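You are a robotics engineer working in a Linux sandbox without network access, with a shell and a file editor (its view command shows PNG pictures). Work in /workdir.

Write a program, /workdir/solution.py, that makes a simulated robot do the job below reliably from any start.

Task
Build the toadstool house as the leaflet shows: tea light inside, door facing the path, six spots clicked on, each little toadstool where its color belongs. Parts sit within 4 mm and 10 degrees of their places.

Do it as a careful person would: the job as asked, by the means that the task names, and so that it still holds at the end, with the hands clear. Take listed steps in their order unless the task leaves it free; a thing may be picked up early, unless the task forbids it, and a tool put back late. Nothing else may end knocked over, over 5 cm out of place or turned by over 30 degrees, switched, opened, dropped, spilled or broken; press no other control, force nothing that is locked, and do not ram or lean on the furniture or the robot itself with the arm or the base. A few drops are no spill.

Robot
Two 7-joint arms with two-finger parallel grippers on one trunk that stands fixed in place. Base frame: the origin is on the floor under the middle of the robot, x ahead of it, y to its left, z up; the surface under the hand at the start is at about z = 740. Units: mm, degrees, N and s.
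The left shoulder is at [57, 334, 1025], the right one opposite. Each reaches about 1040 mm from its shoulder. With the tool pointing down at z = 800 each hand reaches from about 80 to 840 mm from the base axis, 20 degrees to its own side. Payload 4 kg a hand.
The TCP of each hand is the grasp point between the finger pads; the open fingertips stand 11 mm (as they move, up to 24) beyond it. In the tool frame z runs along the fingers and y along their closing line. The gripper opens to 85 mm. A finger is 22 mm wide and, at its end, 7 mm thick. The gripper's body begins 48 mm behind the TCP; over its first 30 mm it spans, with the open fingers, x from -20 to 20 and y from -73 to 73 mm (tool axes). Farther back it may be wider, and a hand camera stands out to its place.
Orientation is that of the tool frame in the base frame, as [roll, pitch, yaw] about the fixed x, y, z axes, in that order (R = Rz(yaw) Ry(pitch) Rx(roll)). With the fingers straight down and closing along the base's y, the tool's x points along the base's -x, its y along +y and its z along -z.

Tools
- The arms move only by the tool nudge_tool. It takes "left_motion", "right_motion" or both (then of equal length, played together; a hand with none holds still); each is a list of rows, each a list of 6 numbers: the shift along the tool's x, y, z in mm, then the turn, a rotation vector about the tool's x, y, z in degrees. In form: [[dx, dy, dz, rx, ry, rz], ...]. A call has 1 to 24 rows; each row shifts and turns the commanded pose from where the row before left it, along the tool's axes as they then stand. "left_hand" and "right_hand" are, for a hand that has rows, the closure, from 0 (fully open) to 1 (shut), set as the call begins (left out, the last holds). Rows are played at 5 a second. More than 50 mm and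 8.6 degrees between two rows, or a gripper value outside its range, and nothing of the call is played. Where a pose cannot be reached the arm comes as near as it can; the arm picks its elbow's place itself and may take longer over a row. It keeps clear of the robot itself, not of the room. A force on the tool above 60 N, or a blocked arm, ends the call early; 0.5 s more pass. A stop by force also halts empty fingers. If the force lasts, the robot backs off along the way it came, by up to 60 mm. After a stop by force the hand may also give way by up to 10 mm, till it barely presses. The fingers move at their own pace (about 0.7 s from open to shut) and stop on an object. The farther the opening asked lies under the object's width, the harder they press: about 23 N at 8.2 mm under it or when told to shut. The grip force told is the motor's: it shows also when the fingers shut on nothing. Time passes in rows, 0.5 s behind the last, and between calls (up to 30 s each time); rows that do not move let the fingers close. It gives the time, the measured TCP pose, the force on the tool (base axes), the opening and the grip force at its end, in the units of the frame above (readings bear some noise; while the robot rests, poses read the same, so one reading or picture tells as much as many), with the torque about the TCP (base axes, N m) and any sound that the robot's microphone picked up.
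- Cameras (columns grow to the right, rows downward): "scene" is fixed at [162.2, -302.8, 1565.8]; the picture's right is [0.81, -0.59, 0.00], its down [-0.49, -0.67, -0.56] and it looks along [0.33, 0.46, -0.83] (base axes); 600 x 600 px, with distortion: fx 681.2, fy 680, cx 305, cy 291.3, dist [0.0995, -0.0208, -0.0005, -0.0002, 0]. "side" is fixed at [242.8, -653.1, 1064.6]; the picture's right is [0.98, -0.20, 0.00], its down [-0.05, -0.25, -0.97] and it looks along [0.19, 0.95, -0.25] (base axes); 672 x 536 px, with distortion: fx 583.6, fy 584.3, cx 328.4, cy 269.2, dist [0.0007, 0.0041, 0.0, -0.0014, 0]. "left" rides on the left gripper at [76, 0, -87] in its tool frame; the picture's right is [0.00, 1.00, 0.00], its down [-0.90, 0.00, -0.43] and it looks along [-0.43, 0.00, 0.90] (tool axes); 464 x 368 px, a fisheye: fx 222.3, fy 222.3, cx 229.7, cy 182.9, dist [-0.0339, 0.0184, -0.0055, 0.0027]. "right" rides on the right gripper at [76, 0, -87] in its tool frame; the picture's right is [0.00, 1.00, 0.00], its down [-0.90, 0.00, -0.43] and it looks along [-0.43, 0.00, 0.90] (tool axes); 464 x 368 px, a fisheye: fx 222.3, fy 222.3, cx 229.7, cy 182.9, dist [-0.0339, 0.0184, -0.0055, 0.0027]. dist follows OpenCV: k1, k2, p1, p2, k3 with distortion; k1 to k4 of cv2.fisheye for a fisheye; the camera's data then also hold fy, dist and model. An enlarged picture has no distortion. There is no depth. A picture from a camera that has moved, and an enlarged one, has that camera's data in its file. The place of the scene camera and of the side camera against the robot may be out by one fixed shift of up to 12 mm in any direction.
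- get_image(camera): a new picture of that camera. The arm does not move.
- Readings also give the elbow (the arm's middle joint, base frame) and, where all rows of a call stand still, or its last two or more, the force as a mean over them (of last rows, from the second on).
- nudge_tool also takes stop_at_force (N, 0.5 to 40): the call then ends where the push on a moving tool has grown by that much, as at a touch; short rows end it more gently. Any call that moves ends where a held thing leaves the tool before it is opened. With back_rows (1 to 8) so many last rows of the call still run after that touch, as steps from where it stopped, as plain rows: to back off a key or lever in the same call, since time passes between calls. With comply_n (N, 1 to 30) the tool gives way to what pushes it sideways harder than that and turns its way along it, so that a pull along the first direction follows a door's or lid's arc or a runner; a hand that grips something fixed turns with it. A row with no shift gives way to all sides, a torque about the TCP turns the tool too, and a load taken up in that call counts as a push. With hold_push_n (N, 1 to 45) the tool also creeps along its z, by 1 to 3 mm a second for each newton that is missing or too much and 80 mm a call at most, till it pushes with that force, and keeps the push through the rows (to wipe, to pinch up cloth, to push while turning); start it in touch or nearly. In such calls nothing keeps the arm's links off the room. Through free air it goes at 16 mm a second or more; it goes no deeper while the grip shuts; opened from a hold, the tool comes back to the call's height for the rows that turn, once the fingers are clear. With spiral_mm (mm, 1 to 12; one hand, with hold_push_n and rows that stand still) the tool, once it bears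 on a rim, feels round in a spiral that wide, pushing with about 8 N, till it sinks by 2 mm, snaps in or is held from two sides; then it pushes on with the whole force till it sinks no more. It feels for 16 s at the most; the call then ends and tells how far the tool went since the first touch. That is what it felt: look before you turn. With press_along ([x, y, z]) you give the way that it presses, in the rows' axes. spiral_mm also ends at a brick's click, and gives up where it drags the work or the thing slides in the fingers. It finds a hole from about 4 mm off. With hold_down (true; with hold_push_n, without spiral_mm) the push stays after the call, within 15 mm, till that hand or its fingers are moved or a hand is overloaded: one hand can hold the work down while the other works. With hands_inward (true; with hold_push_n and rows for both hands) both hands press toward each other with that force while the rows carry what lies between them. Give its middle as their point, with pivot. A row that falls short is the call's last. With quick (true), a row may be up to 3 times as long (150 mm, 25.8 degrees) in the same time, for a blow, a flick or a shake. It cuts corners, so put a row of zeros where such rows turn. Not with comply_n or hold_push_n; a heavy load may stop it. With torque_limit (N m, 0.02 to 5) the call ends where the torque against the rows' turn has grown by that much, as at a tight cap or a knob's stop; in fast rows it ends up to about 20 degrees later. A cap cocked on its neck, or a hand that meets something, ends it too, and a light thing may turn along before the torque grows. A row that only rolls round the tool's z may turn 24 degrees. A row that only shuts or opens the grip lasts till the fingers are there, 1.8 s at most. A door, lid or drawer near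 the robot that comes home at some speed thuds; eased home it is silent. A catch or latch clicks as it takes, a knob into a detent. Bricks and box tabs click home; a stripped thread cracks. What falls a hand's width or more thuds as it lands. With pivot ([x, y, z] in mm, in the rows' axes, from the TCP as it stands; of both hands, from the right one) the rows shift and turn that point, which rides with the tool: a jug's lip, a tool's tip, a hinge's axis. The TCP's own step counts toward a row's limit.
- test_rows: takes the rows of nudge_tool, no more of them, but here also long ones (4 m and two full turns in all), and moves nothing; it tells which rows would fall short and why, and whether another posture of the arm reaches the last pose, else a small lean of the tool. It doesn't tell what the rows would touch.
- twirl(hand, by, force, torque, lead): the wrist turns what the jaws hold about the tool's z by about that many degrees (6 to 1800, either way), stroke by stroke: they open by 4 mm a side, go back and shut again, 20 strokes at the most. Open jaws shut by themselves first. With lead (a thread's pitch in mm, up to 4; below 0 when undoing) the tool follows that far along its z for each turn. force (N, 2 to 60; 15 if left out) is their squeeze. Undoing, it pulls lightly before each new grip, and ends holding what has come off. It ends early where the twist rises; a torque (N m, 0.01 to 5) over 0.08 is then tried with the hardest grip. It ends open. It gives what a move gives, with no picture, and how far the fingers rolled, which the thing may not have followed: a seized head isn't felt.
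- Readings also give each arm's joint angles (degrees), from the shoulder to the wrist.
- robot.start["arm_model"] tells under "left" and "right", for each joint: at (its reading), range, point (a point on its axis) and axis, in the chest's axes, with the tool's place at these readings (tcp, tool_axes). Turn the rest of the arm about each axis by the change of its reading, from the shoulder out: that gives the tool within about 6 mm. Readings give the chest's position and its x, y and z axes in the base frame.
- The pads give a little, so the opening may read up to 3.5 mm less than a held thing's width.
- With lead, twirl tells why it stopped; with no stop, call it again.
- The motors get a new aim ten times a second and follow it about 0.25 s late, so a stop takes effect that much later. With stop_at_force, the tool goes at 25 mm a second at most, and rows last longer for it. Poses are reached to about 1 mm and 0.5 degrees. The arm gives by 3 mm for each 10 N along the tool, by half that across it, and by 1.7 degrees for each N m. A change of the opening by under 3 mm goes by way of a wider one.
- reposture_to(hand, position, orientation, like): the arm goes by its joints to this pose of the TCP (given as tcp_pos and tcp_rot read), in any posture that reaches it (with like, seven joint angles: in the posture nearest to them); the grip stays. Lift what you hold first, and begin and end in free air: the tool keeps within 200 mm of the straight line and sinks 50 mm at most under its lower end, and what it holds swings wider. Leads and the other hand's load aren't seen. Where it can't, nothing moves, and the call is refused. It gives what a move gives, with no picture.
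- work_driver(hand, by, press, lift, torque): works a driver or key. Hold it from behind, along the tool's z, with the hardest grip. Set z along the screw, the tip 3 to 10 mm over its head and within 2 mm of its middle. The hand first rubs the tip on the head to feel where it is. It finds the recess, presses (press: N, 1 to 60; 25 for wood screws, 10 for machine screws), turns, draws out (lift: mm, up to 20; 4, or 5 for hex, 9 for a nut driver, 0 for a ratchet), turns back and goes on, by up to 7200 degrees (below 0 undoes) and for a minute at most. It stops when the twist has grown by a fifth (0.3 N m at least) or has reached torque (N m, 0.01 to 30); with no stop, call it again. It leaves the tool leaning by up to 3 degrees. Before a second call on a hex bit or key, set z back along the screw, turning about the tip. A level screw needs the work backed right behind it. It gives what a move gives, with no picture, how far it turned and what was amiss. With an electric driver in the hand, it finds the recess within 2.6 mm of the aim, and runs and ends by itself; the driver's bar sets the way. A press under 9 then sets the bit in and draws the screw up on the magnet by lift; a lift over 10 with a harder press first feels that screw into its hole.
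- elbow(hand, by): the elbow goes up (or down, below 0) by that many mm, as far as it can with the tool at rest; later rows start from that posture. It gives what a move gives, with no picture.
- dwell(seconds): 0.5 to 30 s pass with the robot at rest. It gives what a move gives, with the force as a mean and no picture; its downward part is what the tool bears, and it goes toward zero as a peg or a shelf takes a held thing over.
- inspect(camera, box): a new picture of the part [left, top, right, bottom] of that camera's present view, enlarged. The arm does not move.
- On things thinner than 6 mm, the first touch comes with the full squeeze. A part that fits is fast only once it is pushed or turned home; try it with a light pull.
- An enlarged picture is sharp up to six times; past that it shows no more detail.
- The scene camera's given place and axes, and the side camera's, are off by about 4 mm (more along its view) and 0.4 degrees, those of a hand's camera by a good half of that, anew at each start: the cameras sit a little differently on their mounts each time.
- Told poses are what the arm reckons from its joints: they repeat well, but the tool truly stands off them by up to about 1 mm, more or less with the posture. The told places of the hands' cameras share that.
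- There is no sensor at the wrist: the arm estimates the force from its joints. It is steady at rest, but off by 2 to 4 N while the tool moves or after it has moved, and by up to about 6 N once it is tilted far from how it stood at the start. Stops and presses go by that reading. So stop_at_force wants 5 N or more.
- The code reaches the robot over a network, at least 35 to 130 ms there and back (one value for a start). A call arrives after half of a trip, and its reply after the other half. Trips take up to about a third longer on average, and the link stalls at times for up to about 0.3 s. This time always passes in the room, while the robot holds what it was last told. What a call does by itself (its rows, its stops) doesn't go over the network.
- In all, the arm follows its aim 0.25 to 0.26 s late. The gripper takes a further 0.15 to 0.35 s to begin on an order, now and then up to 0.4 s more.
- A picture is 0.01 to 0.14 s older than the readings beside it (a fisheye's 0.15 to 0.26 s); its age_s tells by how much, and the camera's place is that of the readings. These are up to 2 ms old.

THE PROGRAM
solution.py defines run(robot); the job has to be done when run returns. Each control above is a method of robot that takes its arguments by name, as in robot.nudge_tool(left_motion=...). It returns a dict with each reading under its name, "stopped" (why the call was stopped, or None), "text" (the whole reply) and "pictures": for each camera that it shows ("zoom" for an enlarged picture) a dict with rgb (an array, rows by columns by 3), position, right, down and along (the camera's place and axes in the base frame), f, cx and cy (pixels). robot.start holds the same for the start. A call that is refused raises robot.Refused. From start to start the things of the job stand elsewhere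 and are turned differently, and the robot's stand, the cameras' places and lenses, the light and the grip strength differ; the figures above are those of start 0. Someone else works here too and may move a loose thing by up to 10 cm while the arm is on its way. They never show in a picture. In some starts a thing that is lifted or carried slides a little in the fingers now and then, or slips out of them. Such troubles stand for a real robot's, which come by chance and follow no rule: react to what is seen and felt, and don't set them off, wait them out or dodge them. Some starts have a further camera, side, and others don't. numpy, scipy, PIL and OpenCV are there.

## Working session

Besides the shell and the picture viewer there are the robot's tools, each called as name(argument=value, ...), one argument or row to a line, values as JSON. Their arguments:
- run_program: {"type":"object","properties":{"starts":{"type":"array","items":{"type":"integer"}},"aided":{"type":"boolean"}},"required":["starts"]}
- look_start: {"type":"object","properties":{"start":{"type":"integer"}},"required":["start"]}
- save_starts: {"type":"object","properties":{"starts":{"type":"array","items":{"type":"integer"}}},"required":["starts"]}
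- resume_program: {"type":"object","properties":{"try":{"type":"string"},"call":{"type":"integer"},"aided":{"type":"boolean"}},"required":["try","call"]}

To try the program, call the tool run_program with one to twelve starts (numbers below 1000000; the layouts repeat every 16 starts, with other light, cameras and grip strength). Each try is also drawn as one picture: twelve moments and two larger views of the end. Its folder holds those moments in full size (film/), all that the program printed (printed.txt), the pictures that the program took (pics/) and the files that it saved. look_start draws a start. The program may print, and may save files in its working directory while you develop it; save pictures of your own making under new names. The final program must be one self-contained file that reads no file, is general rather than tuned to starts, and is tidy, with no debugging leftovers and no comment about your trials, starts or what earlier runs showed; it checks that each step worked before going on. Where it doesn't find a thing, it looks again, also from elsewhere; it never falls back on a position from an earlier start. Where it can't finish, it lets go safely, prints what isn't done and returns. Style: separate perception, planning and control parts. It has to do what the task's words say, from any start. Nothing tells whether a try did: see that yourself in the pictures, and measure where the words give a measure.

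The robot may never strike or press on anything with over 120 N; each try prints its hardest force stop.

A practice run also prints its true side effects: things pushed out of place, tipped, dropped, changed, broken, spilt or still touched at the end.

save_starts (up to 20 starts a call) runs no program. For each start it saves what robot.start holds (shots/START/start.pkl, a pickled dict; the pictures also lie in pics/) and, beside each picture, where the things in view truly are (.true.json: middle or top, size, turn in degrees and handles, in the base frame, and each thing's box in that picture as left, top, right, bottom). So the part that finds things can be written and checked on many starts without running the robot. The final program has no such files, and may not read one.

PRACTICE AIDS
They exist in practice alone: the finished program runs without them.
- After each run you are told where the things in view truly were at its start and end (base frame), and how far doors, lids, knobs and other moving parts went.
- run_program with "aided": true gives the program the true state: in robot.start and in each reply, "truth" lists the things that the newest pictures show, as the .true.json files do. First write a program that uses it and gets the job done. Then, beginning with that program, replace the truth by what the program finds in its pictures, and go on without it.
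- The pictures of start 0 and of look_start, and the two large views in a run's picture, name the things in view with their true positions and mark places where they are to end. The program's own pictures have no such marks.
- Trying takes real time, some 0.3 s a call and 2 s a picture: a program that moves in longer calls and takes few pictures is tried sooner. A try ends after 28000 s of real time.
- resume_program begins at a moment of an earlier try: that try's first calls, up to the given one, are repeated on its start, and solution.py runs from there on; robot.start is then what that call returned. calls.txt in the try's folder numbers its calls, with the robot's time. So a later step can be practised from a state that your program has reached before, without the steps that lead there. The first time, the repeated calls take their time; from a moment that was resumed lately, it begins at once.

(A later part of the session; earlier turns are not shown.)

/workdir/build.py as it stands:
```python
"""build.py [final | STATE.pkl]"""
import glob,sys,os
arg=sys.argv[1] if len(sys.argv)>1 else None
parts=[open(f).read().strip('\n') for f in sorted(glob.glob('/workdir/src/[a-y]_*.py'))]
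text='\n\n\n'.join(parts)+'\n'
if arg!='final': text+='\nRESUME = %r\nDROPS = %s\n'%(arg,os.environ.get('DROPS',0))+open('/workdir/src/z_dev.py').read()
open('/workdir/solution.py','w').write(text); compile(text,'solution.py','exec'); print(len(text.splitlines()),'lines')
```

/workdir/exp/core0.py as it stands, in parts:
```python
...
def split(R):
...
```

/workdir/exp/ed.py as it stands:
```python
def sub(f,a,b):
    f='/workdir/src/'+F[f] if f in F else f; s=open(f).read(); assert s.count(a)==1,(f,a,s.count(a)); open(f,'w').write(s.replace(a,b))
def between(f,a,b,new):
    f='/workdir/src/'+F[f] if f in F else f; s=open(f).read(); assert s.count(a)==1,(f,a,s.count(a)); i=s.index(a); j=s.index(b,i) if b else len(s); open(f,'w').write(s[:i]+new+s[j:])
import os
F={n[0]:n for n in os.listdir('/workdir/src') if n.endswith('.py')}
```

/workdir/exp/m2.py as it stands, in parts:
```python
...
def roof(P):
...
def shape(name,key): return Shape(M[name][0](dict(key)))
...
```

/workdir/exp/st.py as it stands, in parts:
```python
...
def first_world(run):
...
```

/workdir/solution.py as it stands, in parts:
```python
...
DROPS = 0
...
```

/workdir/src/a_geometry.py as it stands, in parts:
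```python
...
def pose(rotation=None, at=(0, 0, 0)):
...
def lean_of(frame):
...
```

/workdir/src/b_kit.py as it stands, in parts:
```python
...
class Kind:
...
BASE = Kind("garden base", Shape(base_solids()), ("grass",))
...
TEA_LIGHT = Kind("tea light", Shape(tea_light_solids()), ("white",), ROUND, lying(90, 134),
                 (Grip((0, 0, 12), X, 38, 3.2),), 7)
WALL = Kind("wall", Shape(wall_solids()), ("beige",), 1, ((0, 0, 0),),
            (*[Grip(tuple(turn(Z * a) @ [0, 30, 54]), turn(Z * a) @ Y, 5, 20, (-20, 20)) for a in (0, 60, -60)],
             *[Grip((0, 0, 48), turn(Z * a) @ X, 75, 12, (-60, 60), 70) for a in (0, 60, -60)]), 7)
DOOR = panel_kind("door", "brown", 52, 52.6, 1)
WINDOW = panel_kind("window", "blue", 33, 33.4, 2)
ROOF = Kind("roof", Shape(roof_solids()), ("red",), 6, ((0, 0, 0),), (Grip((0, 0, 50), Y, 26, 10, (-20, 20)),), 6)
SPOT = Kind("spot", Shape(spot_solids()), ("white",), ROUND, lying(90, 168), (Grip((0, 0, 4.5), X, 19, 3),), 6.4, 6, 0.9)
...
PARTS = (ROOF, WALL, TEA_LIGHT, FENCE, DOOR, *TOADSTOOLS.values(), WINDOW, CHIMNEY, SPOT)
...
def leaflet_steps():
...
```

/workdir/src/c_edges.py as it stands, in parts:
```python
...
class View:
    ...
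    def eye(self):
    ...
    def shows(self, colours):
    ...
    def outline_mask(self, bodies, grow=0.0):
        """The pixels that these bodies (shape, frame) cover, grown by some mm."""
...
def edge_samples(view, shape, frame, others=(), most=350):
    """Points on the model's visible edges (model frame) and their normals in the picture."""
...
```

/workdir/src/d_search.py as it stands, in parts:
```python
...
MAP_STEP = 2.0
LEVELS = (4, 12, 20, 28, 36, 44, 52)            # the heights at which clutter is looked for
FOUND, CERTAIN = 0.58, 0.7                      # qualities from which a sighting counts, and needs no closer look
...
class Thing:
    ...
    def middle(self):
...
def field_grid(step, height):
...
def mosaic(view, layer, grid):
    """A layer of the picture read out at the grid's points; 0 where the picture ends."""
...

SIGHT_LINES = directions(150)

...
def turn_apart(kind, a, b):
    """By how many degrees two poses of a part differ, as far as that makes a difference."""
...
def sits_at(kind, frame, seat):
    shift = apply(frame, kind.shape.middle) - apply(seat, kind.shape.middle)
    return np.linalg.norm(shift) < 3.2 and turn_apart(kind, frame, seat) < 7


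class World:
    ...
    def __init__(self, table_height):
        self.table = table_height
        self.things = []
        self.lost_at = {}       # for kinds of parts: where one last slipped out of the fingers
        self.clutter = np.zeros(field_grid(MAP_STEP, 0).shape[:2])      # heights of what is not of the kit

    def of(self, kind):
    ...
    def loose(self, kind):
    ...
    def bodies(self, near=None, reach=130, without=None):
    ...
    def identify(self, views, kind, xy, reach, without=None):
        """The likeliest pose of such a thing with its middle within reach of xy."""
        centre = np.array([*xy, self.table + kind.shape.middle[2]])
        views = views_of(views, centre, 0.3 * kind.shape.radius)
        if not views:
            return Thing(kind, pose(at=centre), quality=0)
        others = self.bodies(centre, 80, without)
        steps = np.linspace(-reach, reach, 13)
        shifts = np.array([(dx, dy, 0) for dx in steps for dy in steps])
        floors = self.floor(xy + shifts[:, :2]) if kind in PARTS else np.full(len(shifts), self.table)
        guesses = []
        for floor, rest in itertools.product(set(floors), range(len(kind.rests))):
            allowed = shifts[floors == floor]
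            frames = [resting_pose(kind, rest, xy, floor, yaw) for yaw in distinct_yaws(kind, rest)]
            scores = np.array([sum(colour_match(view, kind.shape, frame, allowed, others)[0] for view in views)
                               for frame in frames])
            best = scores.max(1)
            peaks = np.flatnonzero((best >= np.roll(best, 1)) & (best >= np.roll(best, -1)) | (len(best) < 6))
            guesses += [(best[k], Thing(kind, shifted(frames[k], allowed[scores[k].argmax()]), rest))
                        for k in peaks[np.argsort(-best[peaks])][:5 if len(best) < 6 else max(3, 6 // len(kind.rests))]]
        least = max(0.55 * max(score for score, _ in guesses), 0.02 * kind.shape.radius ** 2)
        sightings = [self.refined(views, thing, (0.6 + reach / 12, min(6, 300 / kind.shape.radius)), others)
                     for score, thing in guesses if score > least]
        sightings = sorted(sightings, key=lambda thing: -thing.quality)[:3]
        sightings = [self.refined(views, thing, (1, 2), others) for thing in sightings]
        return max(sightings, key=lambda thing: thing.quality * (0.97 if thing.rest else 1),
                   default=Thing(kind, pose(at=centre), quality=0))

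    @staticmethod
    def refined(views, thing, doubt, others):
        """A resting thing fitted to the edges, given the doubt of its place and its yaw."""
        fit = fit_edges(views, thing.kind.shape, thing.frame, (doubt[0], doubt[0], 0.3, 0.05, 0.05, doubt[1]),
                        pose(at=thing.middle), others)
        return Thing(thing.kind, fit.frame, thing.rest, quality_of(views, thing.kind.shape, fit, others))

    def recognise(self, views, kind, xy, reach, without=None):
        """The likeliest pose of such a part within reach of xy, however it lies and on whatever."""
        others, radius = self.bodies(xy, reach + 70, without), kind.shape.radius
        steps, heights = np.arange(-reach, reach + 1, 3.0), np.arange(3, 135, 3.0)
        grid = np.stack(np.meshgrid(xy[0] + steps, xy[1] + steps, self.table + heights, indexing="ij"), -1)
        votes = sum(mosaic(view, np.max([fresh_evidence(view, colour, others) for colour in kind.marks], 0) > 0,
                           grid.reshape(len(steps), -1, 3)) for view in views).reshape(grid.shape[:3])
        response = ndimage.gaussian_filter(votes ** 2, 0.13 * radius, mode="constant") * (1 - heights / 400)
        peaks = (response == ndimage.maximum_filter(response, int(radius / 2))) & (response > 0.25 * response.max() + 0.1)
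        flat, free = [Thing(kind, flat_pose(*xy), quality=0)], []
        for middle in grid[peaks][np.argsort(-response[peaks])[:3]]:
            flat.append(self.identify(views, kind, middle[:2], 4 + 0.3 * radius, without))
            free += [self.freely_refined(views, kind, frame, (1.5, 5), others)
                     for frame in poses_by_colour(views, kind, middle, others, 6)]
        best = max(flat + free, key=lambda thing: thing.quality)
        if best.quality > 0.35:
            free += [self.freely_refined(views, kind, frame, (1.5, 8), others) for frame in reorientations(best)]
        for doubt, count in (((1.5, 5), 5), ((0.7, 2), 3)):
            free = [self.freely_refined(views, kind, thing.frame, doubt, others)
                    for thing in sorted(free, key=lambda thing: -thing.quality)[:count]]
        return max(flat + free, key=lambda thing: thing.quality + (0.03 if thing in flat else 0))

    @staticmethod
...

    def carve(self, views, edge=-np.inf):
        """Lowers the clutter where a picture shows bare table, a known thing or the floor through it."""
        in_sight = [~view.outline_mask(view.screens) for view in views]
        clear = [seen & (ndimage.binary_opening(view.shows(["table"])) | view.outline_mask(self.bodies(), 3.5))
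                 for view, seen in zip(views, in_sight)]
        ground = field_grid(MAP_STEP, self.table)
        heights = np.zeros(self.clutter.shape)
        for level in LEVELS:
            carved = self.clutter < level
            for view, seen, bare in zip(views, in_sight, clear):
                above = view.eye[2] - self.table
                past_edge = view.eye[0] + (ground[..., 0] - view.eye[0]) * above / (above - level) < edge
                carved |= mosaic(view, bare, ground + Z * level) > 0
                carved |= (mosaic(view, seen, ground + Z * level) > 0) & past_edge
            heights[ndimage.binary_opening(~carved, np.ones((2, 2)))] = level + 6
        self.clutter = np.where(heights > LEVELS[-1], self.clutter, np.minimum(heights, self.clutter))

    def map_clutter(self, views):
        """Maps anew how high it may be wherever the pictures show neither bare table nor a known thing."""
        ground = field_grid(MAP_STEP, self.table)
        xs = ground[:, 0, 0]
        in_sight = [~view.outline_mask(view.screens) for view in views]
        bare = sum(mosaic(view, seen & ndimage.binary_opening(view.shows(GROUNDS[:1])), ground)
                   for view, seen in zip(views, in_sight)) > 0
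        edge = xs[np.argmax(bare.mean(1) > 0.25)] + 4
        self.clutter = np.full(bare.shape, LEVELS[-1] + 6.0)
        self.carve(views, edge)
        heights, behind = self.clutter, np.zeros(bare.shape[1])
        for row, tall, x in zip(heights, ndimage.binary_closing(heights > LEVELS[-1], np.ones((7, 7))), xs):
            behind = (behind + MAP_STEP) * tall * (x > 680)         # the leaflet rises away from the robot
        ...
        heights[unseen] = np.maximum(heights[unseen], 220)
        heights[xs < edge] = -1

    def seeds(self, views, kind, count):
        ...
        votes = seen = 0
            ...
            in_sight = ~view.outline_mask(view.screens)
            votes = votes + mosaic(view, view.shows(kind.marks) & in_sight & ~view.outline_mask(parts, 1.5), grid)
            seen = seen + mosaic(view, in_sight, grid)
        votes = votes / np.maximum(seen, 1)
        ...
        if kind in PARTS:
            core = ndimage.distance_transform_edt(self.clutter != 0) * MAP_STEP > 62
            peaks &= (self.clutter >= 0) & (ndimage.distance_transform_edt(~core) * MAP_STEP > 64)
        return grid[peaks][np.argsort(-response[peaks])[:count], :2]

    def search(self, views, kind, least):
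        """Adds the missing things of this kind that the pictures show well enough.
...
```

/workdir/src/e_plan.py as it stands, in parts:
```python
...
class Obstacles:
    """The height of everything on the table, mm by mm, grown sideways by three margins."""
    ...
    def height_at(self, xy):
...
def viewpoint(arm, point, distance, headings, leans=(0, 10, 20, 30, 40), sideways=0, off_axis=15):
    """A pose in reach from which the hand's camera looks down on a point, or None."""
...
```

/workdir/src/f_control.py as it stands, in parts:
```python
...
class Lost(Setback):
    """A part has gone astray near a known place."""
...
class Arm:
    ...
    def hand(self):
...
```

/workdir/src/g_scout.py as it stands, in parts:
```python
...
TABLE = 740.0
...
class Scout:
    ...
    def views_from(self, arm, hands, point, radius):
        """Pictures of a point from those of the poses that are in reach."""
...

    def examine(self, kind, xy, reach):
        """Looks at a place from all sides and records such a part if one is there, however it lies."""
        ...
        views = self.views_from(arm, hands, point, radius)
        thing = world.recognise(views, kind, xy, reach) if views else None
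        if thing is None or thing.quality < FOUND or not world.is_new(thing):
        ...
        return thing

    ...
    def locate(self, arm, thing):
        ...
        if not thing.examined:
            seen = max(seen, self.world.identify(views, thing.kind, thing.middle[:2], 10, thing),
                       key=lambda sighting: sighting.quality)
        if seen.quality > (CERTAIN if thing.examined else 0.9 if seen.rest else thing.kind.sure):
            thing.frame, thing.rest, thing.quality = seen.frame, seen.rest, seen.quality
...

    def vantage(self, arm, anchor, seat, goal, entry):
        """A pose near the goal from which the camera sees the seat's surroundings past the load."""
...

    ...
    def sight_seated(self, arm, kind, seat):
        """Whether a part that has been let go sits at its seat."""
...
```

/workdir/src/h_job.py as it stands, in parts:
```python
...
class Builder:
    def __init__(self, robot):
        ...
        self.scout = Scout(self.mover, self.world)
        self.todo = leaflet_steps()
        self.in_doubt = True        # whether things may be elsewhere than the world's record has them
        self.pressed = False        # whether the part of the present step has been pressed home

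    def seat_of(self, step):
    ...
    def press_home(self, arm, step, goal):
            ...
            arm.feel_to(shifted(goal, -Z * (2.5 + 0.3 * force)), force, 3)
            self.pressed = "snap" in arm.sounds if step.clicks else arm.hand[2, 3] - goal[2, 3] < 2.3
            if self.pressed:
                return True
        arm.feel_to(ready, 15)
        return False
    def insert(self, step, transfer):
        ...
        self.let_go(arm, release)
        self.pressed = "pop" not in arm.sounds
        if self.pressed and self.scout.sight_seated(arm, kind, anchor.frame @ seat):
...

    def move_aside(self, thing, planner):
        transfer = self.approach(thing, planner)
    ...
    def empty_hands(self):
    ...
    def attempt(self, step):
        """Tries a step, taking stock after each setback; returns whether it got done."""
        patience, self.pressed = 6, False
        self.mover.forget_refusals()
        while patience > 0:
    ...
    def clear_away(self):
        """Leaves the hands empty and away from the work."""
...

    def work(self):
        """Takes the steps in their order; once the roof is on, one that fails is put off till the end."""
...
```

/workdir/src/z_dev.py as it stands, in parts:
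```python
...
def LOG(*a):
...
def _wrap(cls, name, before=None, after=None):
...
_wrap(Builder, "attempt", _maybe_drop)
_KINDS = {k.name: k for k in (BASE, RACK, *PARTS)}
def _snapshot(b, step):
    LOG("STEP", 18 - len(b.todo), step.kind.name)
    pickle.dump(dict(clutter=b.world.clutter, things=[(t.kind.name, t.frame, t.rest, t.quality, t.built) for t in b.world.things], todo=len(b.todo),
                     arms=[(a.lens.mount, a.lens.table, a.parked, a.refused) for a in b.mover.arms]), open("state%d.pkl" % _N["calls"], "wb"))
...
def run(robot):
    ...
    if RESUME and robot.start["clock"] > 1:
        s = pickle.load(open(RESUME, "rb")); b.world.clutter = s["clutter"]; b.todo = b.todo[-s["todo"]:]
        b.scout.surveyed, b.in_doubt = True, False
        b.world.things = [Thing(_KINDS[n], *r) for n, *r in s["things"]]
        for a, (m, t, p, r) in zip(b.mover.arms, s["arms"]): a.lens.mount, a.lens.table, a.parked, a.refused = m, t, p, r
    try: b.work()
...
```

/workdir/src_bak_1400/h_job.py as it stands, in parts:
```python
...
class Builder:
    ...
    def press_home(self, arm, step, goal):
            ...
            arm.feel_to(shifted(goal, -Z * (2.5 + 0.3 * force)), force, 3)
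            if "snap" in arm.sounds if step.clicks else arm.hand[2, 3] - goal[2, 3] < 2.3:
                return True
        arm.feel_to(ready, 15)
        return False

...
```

View /tmp/o.png

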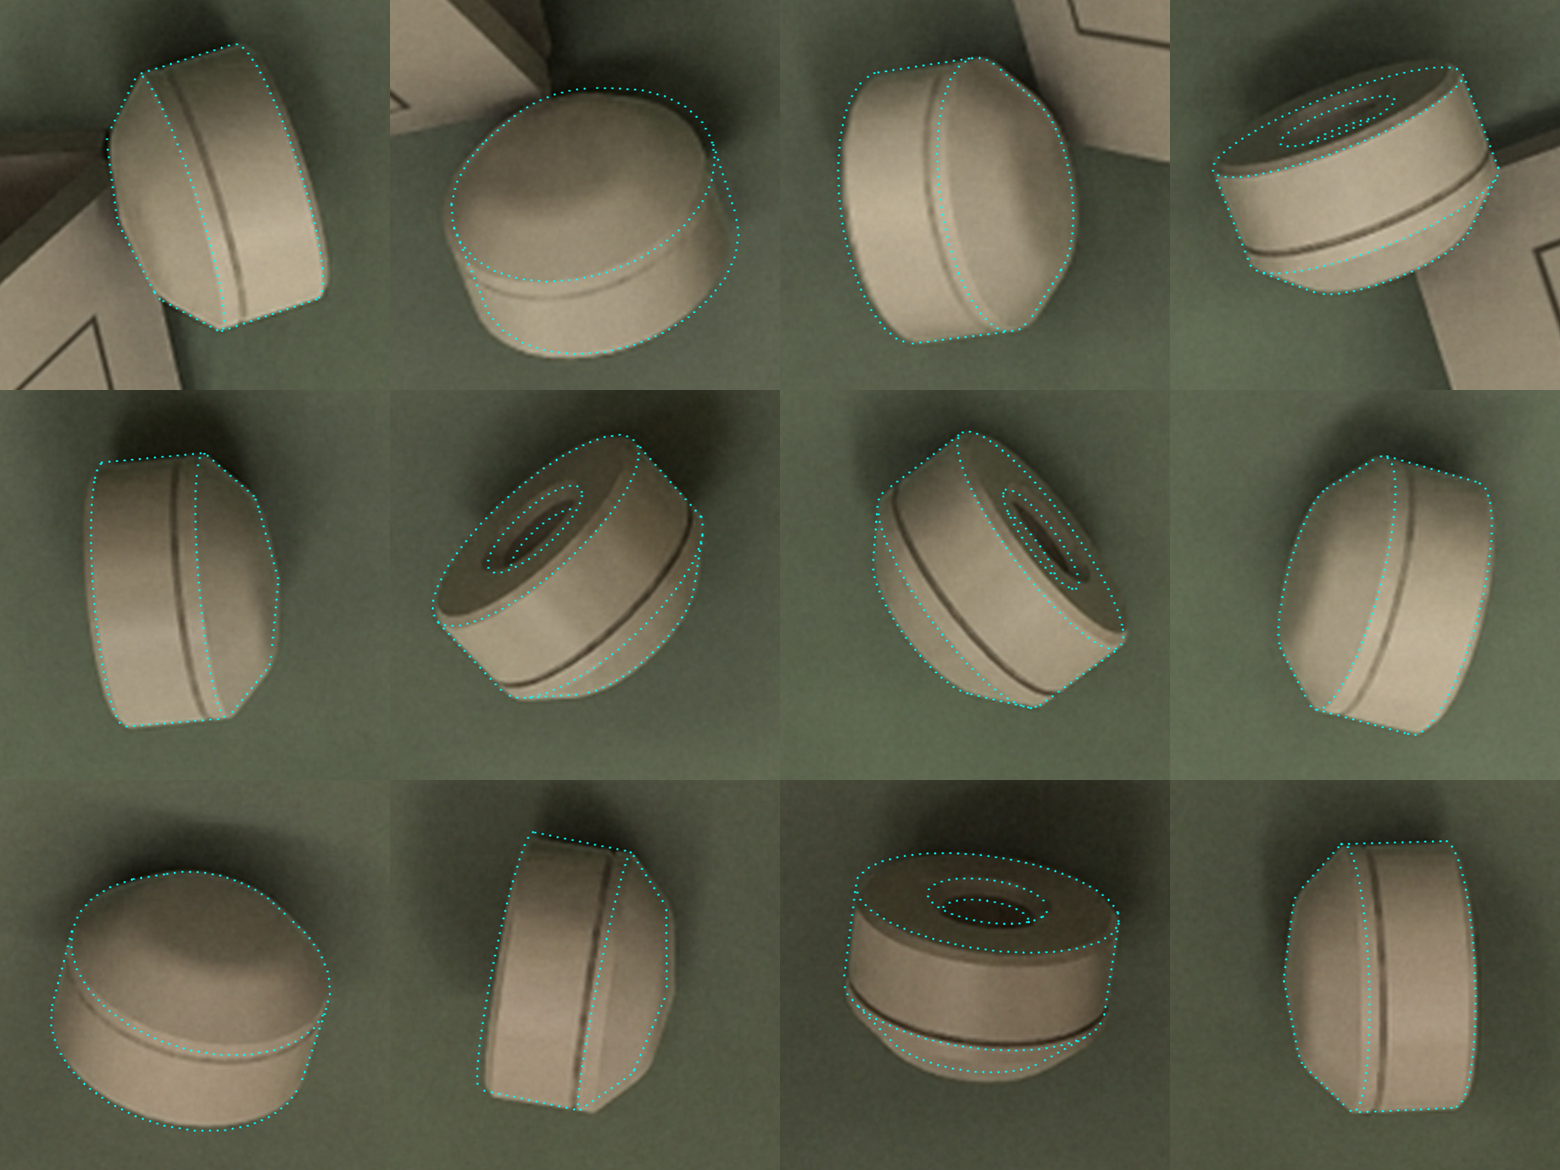

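```bash
cd /workdir && cat > /tmp/e4.py <<'EOF'
exec(open('/workdir/exp/ed.py').read())
sub('d','''            core = ndimage.distance_transform_edt(self.clutter != 0) * MAP_STEP > 62
            peaks &= (self.clutter >= 0) & (ndimage.distance_transform_edt(~core) * MAP_STEP > 64)
''','''            bulky = max(62, kind.shape.radius + 25) / MAP_STEP
            core = ndimage.distance_transform_edt(self.clutter != 0) > bulky
            peaks &= (self.clutter >= 0) & (ndimage.distance_transform_edt(~core) > bulky + 1)
''')
sub('d','''SIGHT_LINES = ''','''def ranked(views, sightings, others):
    """Sightings of one kind from best to worst; of rivals for one place, that which explains more edges leads."""
    def merit(thing):
        if np.linalg.norm(thing.middle - best.middle) > 0.5 * best.kind.shape.radius or thing.quality < best.quality - 0.2:
            return 0, thing.quality
        length = sum(len(edge_samples(view, *thing.body, others, 3000)[0]) for view in views)
        return 1, thing.quality * length ** 0.25 * (1.03 if lean_of(thing.frame) < 1 else 1)

    best = max(sightings, key=lambda thing: thing.quality, default=None)
    return sorted(sightings, key=merit, reverse=True)


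SIGHT_LINES = ''')
between('d','        sightings = sorted(sightings, key=lambda thing: -thing.quality)[:3]','    @staticmethod\n    def refined','''        sightings = [self.refined(views, thing, (1, 4), others) for thing in ranked(views, sightings, others)[:3]]
        return ranked(views, sightings, others)[0] if sightings else Thing(kind, pose(at=centre), quality=0)

''')
sub('d','''                    for thing in sorted(free, key=lambda thing: -thing.quality)[:count]]
        return max(flat + free, key=lambda thing: thing.quality + (0.03 if thing in flat else 0))
''','''                    for thing in ranked(views, free, others)[:count]]
        best = ranked(views, flat + free, others)[0]
        return next((thing for thing in flat if thing.quality > best.quality - 0.03 and thing.rest == best.rest), best)
''')
EOF
python3 /tmp/e4.py; OMP_NUM_THREADS=1 python3 /tmp/t3.py
```

```text
73 0.7083770740851721 [759.72 -55.   750.8 ] 65.39964631697279 13.424213409423828
75 0.7145640422519535 [759.76 -55.2  750.51] 66.68655056300734 13.528008460998535
80 0.8176445207621346 [480.05 -40.03 749.29] 86.24777422220933 8.910699129104614
79 0.7016246234396933 [599.95 274.77 851.43] 152.5268068567487 14.708338022232056
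72 0.8245644659083173 2
73 0.8036989349463793 2
62 0.9840589633421338 0
013_start14 [[524.0, 498.0], [532.0, -232.0]]
  true 0.8514884682784745 [517.28 503.47 768.06]
  seed [524. 498.] 0.8377797049735565
013_start11 [[508.0, 390.0], [642.0, 14.0], [638.0, -92.0], [436.0, 346.0], [718.0, 14.0], [568.0, 32.0], [476.0, -90.0], [500.0, -146.0], [456.0, 174.0], [756.0, -172.0]]
  true 0.7704768890578215 [398.75 346.63 771.17]
  seed [436. 346.] 0.15488590395455287
013_start13 [[636.0, -118.0], [520.0, 440.0], [440.0, 240.0], [636.0, -22.0], [562.0, 0.0], [446.0, -160.0], [508.0, -114.0], [706.0, 158.0], [756.0, -162.0], [488.0, 4.0]]
  true 0.8367041703190404 [410.53 238.69 771.59]
  seed [440. 240.] 0.3041006700726213
013_start3 [[408.0, 390.0], [518.0, 82.0], [586.0, -40.0], [588.0, 56.0], [440.0, 152.0], [456.0, 8.0], [454.0, 288.0], [408.0, -70.0]]
  true 0.8584211366151355 [385.13 380.62 771.3 ]
  seed [408. 390.] 0.8191582184812471
```

View /tmp/o.png

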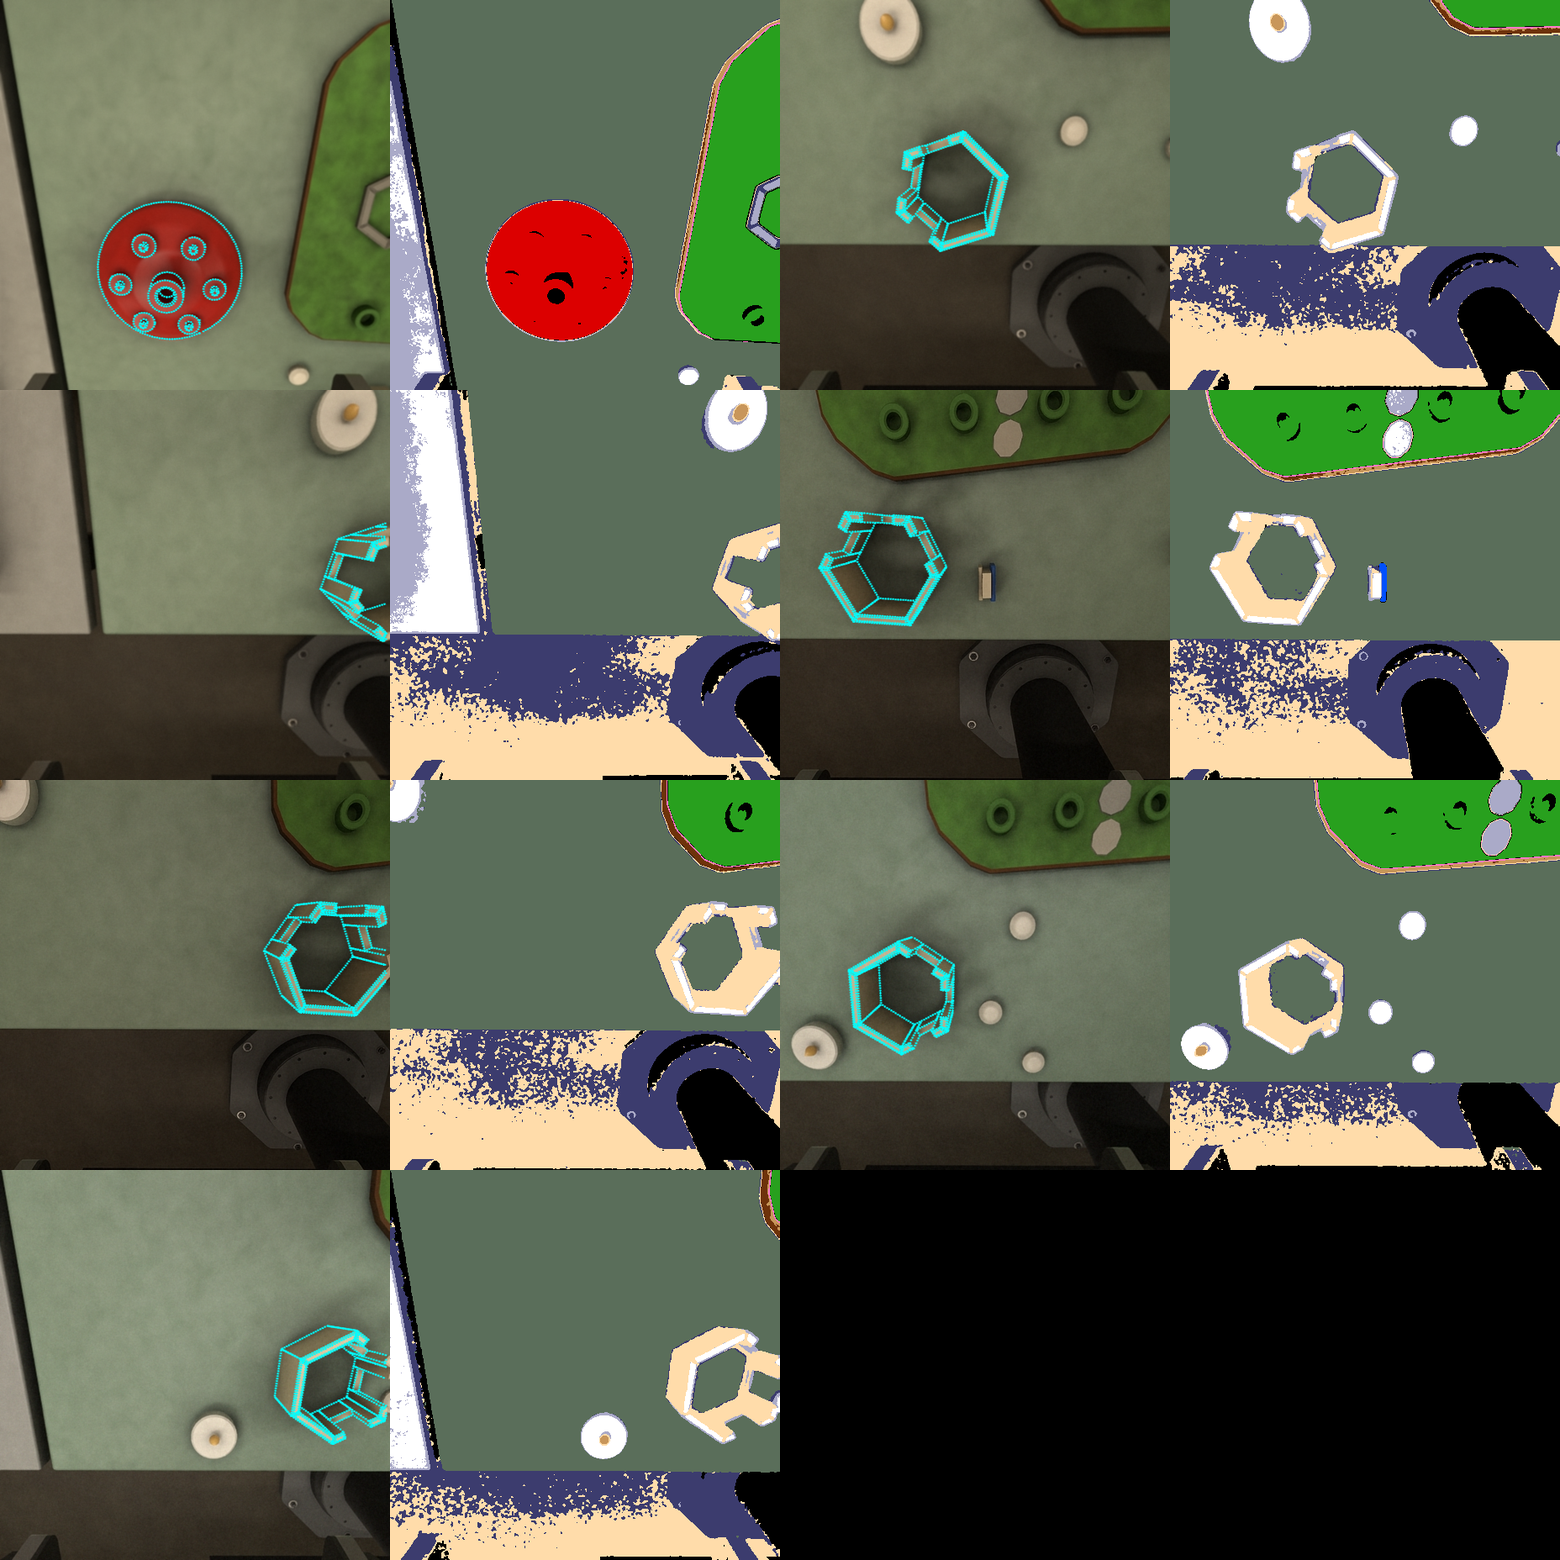

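```bash
cd /workdir && cat > /tmp/e4.py <<'EOF'
exec(open('/workdir/exp/ed.py').read())
sub('d','''        self.things = []
''','''        self.edge = -np.inf     # the x of the table's near edge
        self.things = []
''')
sub('d','''    def carve(self, views, edge=-np.inf):
''','''    def over_floor(self, view, points):
        """Which points the camera sees against the floor, past the table's edge."""
        way = (view.eye[2] - self.table) / (view.eye[2] - points[..., 2])
        return view.eye[0] + way * (points[..., 0] - view.eye[0]) < self.edge

    def carve(self, views):
''')
sub('d','''        ground = field_grid(MAP_STEP, self.table)
        heights = np.zeros(self.clutter.shape)
        for level in LEVELS:
            carved = self.clutter < level
            for view, seen, bare in zip(views, in_sight, clear):
                above = view.eye[2] - self.table
                past_edge = view.eye[0] + (ground[..., 0] - view.eye[0]) * above / (above - level) < edge
                carved |= mosaic(view, bare, ground + Z * level) > 0
                carved |= (mosaic(view, seen, ground + Z * level) > 0) & past_edge
''','''        heights = np.zeros(self.clutter.shape)
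        for level in LEVELS:
            carved, grid = self.clutter < level, field_grid(MAP_STEP, self.table + level)
            for view, seen, bare in zip(views, in_sight, clear):
                carved |= (mosaic(view, bare, grid) > 0) | (mosaic(view, seen, grid) > 0) & self.over_floor(view, grid)
''')
sub('d','        edge = xs[np.argmax','        self.edge = xs[np.argmax')
sub('d','self.carve(views, edge)','self.carve(views)')
sub('d','heights[xs < edge] = -1','heights[xs < self.edge] = -1')
sub('d','''            votes = votes + mosaic(view, view.shows(kind.marks) & in_sight & ~view.outline_mask(parts, 1.5), grid)
''','''            marked = mosaic(view, view.shows(kind.marks) & in_sight & ~view.outline_mask(parts, 1.5), grid) > 0
            marked &= ~self.over_floor(view, grid - Z * 0.01)
            votes = votes + (ndimage.binary_fill_holes(marked) if kind is WALL else marked)
''')
sub('d','self.over_floor(view, grid - Z * 0.01)','self.over_floor(view, grid)')
EOF
python3 /tmp/e4.py; cat > exp/tier1.py <<'EOF'
"""tier1.py RUN.. : first-tier search on saved first sweeps against what the run found"""
exec(open('/workdir/exp/st.py').read())
for run in sys.argv[1:]:
    run=run.split('/')[-1]; W,A,V=first_world(run); old=[t for t in W.things if t.kind in PARTS]; W.things=[t for t in W.things if t.kind not in PARTS]
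    t0=time.time(); W.map_clutter(V); S={k:W.search(V,k,CERTAIN) for k in PARTS}; new=[t for t in W.things if t.kind in PARTS]
    m=lambda a,b: a.kind is b.kind and np.linalg.norm(a.middle-b.middle)<5 and turn_apart(a.kind,a.frame,b.frame)<15
    rank=lambda t: next((k for k,s in enumerate(S[t.kind]) if np.linalg.norm(s-t.middle[:2])<20),None)
    print(run,'%.0fs'%(time.time()-t0),len(new),'missed',[(t.kind.name,*map(int,t.middle[:2]),t.rest,'rank',rank(t)) for t in old if not any(m(t,o) for o in new)],'extra',[(t.kind.name,*map(int,t.middle[:2]),t.rest,round(float(t.quality),2)) for t in new if not any(m(t,o) for o in old)],flush=True)
EOF
export OMP_NUM_THREADS=1; (timeout 560 python3 exp/tier1.py 013_start11 013_start13 013_start14 013_start3 013_start9 013_start8 > /tmp/a.txt 2>&1 &) ; timeout 560 python3 exp/tier1.py 012_start4 012_start5 012_start6 012_start7 012_start10 013_start2 > /tmp/b.txt 2>&1; sleep 10; cat /tmp/a.txt /tmp/b.txt
```

```text
013_start11 78s 17 missed [('door', 564, 29, 0, 'rank', 0)] extra []
013_start13 73s 18 missed [] extra []
013_start14 66s 18 missed [] extra [('roof', 517, 503, 0, 0.84)]
013_start3 62s 18 missed [] extra []
013_start9 71s 17 missed [('spot', 532, 144, 0, 'rank', None), ('door', 564, 29, 0, 'rank', 0)] extra [('spot', 534, 145, 1, 0.76)]
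013_start8 61s 18 missed [] extra []
012_start4 79s 17 missed [('door', 603, -88, 0, 'rank', 0)] extra []
012_start5 62s 18 missed [] extra []
012_start6 75s 16 missed [('door', 614, 27, 0, 'rank', 0)] extra []
012_start7 56s 18 missed [] extra []
012_start10 70s 18 missed [] extra []
013_start2 63s 18 missed [] extra []
```

```bash
cd /workdir && cat > /tmp/e5.py <<'EOF'
exec(open('/workdir/exp/ed.py').read())
between('g','    def examine(self','        thing = world.recognise','''    def views_round(self, xy, radius):
        """Pictures of a place from four sides."""
        point = np.array([*xy, TABLE + 20 + 0.7 * Obstacles(self.world).height_at(xy)])
        arm = min(self.mover.arms, key=lambda arm: np.linalg.norm(arm.shoulder[:2] - xy))
        outward = np.degrees(np.arctan2(*(point - arm.shoulder)[1::-1]))
        hands = [viewpoint(arm, point, 150 + radius, outward + heading * np.array([1, 0.8]), off_axis=33)
                 for heading in (-130, -45, 45, 130)]
        return self.views_from(arm, hands, point, radius)

    def examine(self, kind, xy, reach):
        """Looks at a place from all sides and records such a part if one is there, however it lies."""
        world, views = self.world, self.views_round(xy, reach + kind.shape.radius + 8)
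''')
sub('g','''    def vantage(self''','''    def strays(self, things):
        """Those of the built parts that are no longer seen in their places."""
        world = self.world
        views = self.views_round(world.of(BASE)[0].middle[:2], 150)
        return [thing for thing in things
                if world.refined(views, thing, (1, 2), world.bodies(thing.middle, 80, thing)).quality < 0.45]

    def vantage(self''')
sub('g','''            seen = max(seen, self.world.identify(views, thing.kind, thing.middle[:2], 10, thing),
                       key=lambda sighting: sighting.quality)
''','''            seen = ranked(views, [seen, self.world.identify(views, thing.kind, thing.middle[:2], 10, thing)], others)[0]
''')
sub('d','turn_apart(kind, frame, seat) < 7','turn_apart(kind, frame, seat) < (20 if kind is SPOT else 7)')
sub('h','''        self.pressed = False        # whether the part of the present step has been pressed home
''','''        self.pressed = set()        # the steps whose parts have been pressed home
        self.done = {}              # for each step that is done, its part
''')
sub('h','''            self.pressed = "snap" in arm.sounds if step.clicks else arm.hand[2, 3] - goal[2, 3] < 2.3
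            if self.pressed:
                return True
''','''            if "snap" in arm.sounds if step.clicks else arm.hand[2, 3] - goal[2, 3] < 2.3:
                self.pressed.add(step)
                return True
''')
between('h','        self.pressed = "pop" not in','    def move_aside','''        if "pop" in arm.sounds:
            self.pressed.discard(step)
        elif self.scout.sight_seated(arm, kind, anchor.frame @ seat):
            self.record(step, anchor.frame @ seat)
            return True
        if self.scout.examine(kind, mouth[:2], 15) is None:
            raise Lost(kind, mouth[:2], "is not in its place")
        return self.adopt(step)

    def adopt(self, step):
        """Counts a step as done if its part is seen to sit in its seat; a spot must have been pressed on."""
        seat = self.seat_of(step)
        for thing in self.world.loose(step.kind):
            if sits_at(step.kind, thing.frame, seat) and (step in self.pressed or not step.clicks):
                self.world.things.remove(thing)
                self.record(step, seat)
                return True
        return False

    def record(self, step, seat):
        self.done[step] = Thing(step.kind, seat, built=True)
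        self.world.things.append(self.done[step])

''')
sub('h','''        patience, self.pressed = 6, False
''','''        patience = 6
''')
sub('h','self.todo = leaflet_steps()','self.steps = leaflet_steps()')
between('h','    def work(self','def run','''    def review(self):
        """Looks over the house once more and takes back the steps whose parts have come off."""
        showing = {thing: step for step, thing in self.done.items() if step.kind not in (TEA_LIGHT, WALL, WINDOW, DOOR, ROOF)}
        try:
            self.empty_hands()
            strays = self.scout.strays(showing) if showing else []
        except Setback as setback:
            print(f"Setback: {setback}.")
            return
        for thing in strays:
            print(f"Setback: the {thing.kind.name} is no longer in its place.")
            self.world.things.remove(self.done.pop(showing[thing]))
            self.world.lost_at[thing.kind], self.in_doubt = thing.middle[:2], True

    def undone(self):
        return [step for step in self.steps if step not in self.done]

    def work(self):
        """Takes the steps in their order; once the roof is on, one that fails is put off till the end."""
        for last_round in (False, True):
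            for step in self.undone():
                if not self.attempt(step) and not any(roof.built for roof in self.world.of(ROOF)):
                    break
            if not last_round:
                self.review()
        self.clear_away()
        names = [step.kind.name for step in self.undone()]
        print("Not done: " + ", ".join(names) if names else "The house is built.")


''')
sub('z','18 - len(b.todo)','b.steps.index(step)')
sub('z','todo=len(b.todo)','todo=len(b.undone()), done={b.steps.index(s): b.world.things.index(t) for s, t in b.done.items()}')
sub('z','; b.todo = b.todo[-s["todo"]:]','')
sub('z','''        for a, (m, t, p, r) in zip''','''        b.done = {b.steps[k]: b.world.things[j] for k, j in s["done"].items()}
        for a, (m, t, p, r) in zip''')
sub('z','''_KINDS = ''','''def _reviewed(views, scout, xy, radius):
    if radius == 150:
        w = scout.world; cv2.imwrite("house.png", np.hstack([cv2.resize(v.rgb[..., ::-1], (464, 464)) for v in views]))
        LOG("REVIEW", [(t.kind.name[:5], round(float(w.refined(views, t, (1, 2), w.bodies(t.middle, 80, t)).quality), 2)) for t in w.things if t.built])
_wrap(Scout, "views_round", None, _reviewed)
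_KINDS = ''')
EOF
python3 /tmp/e5.py && DROPS=0.3 python3 build.py
```

```text
2298 lines
```

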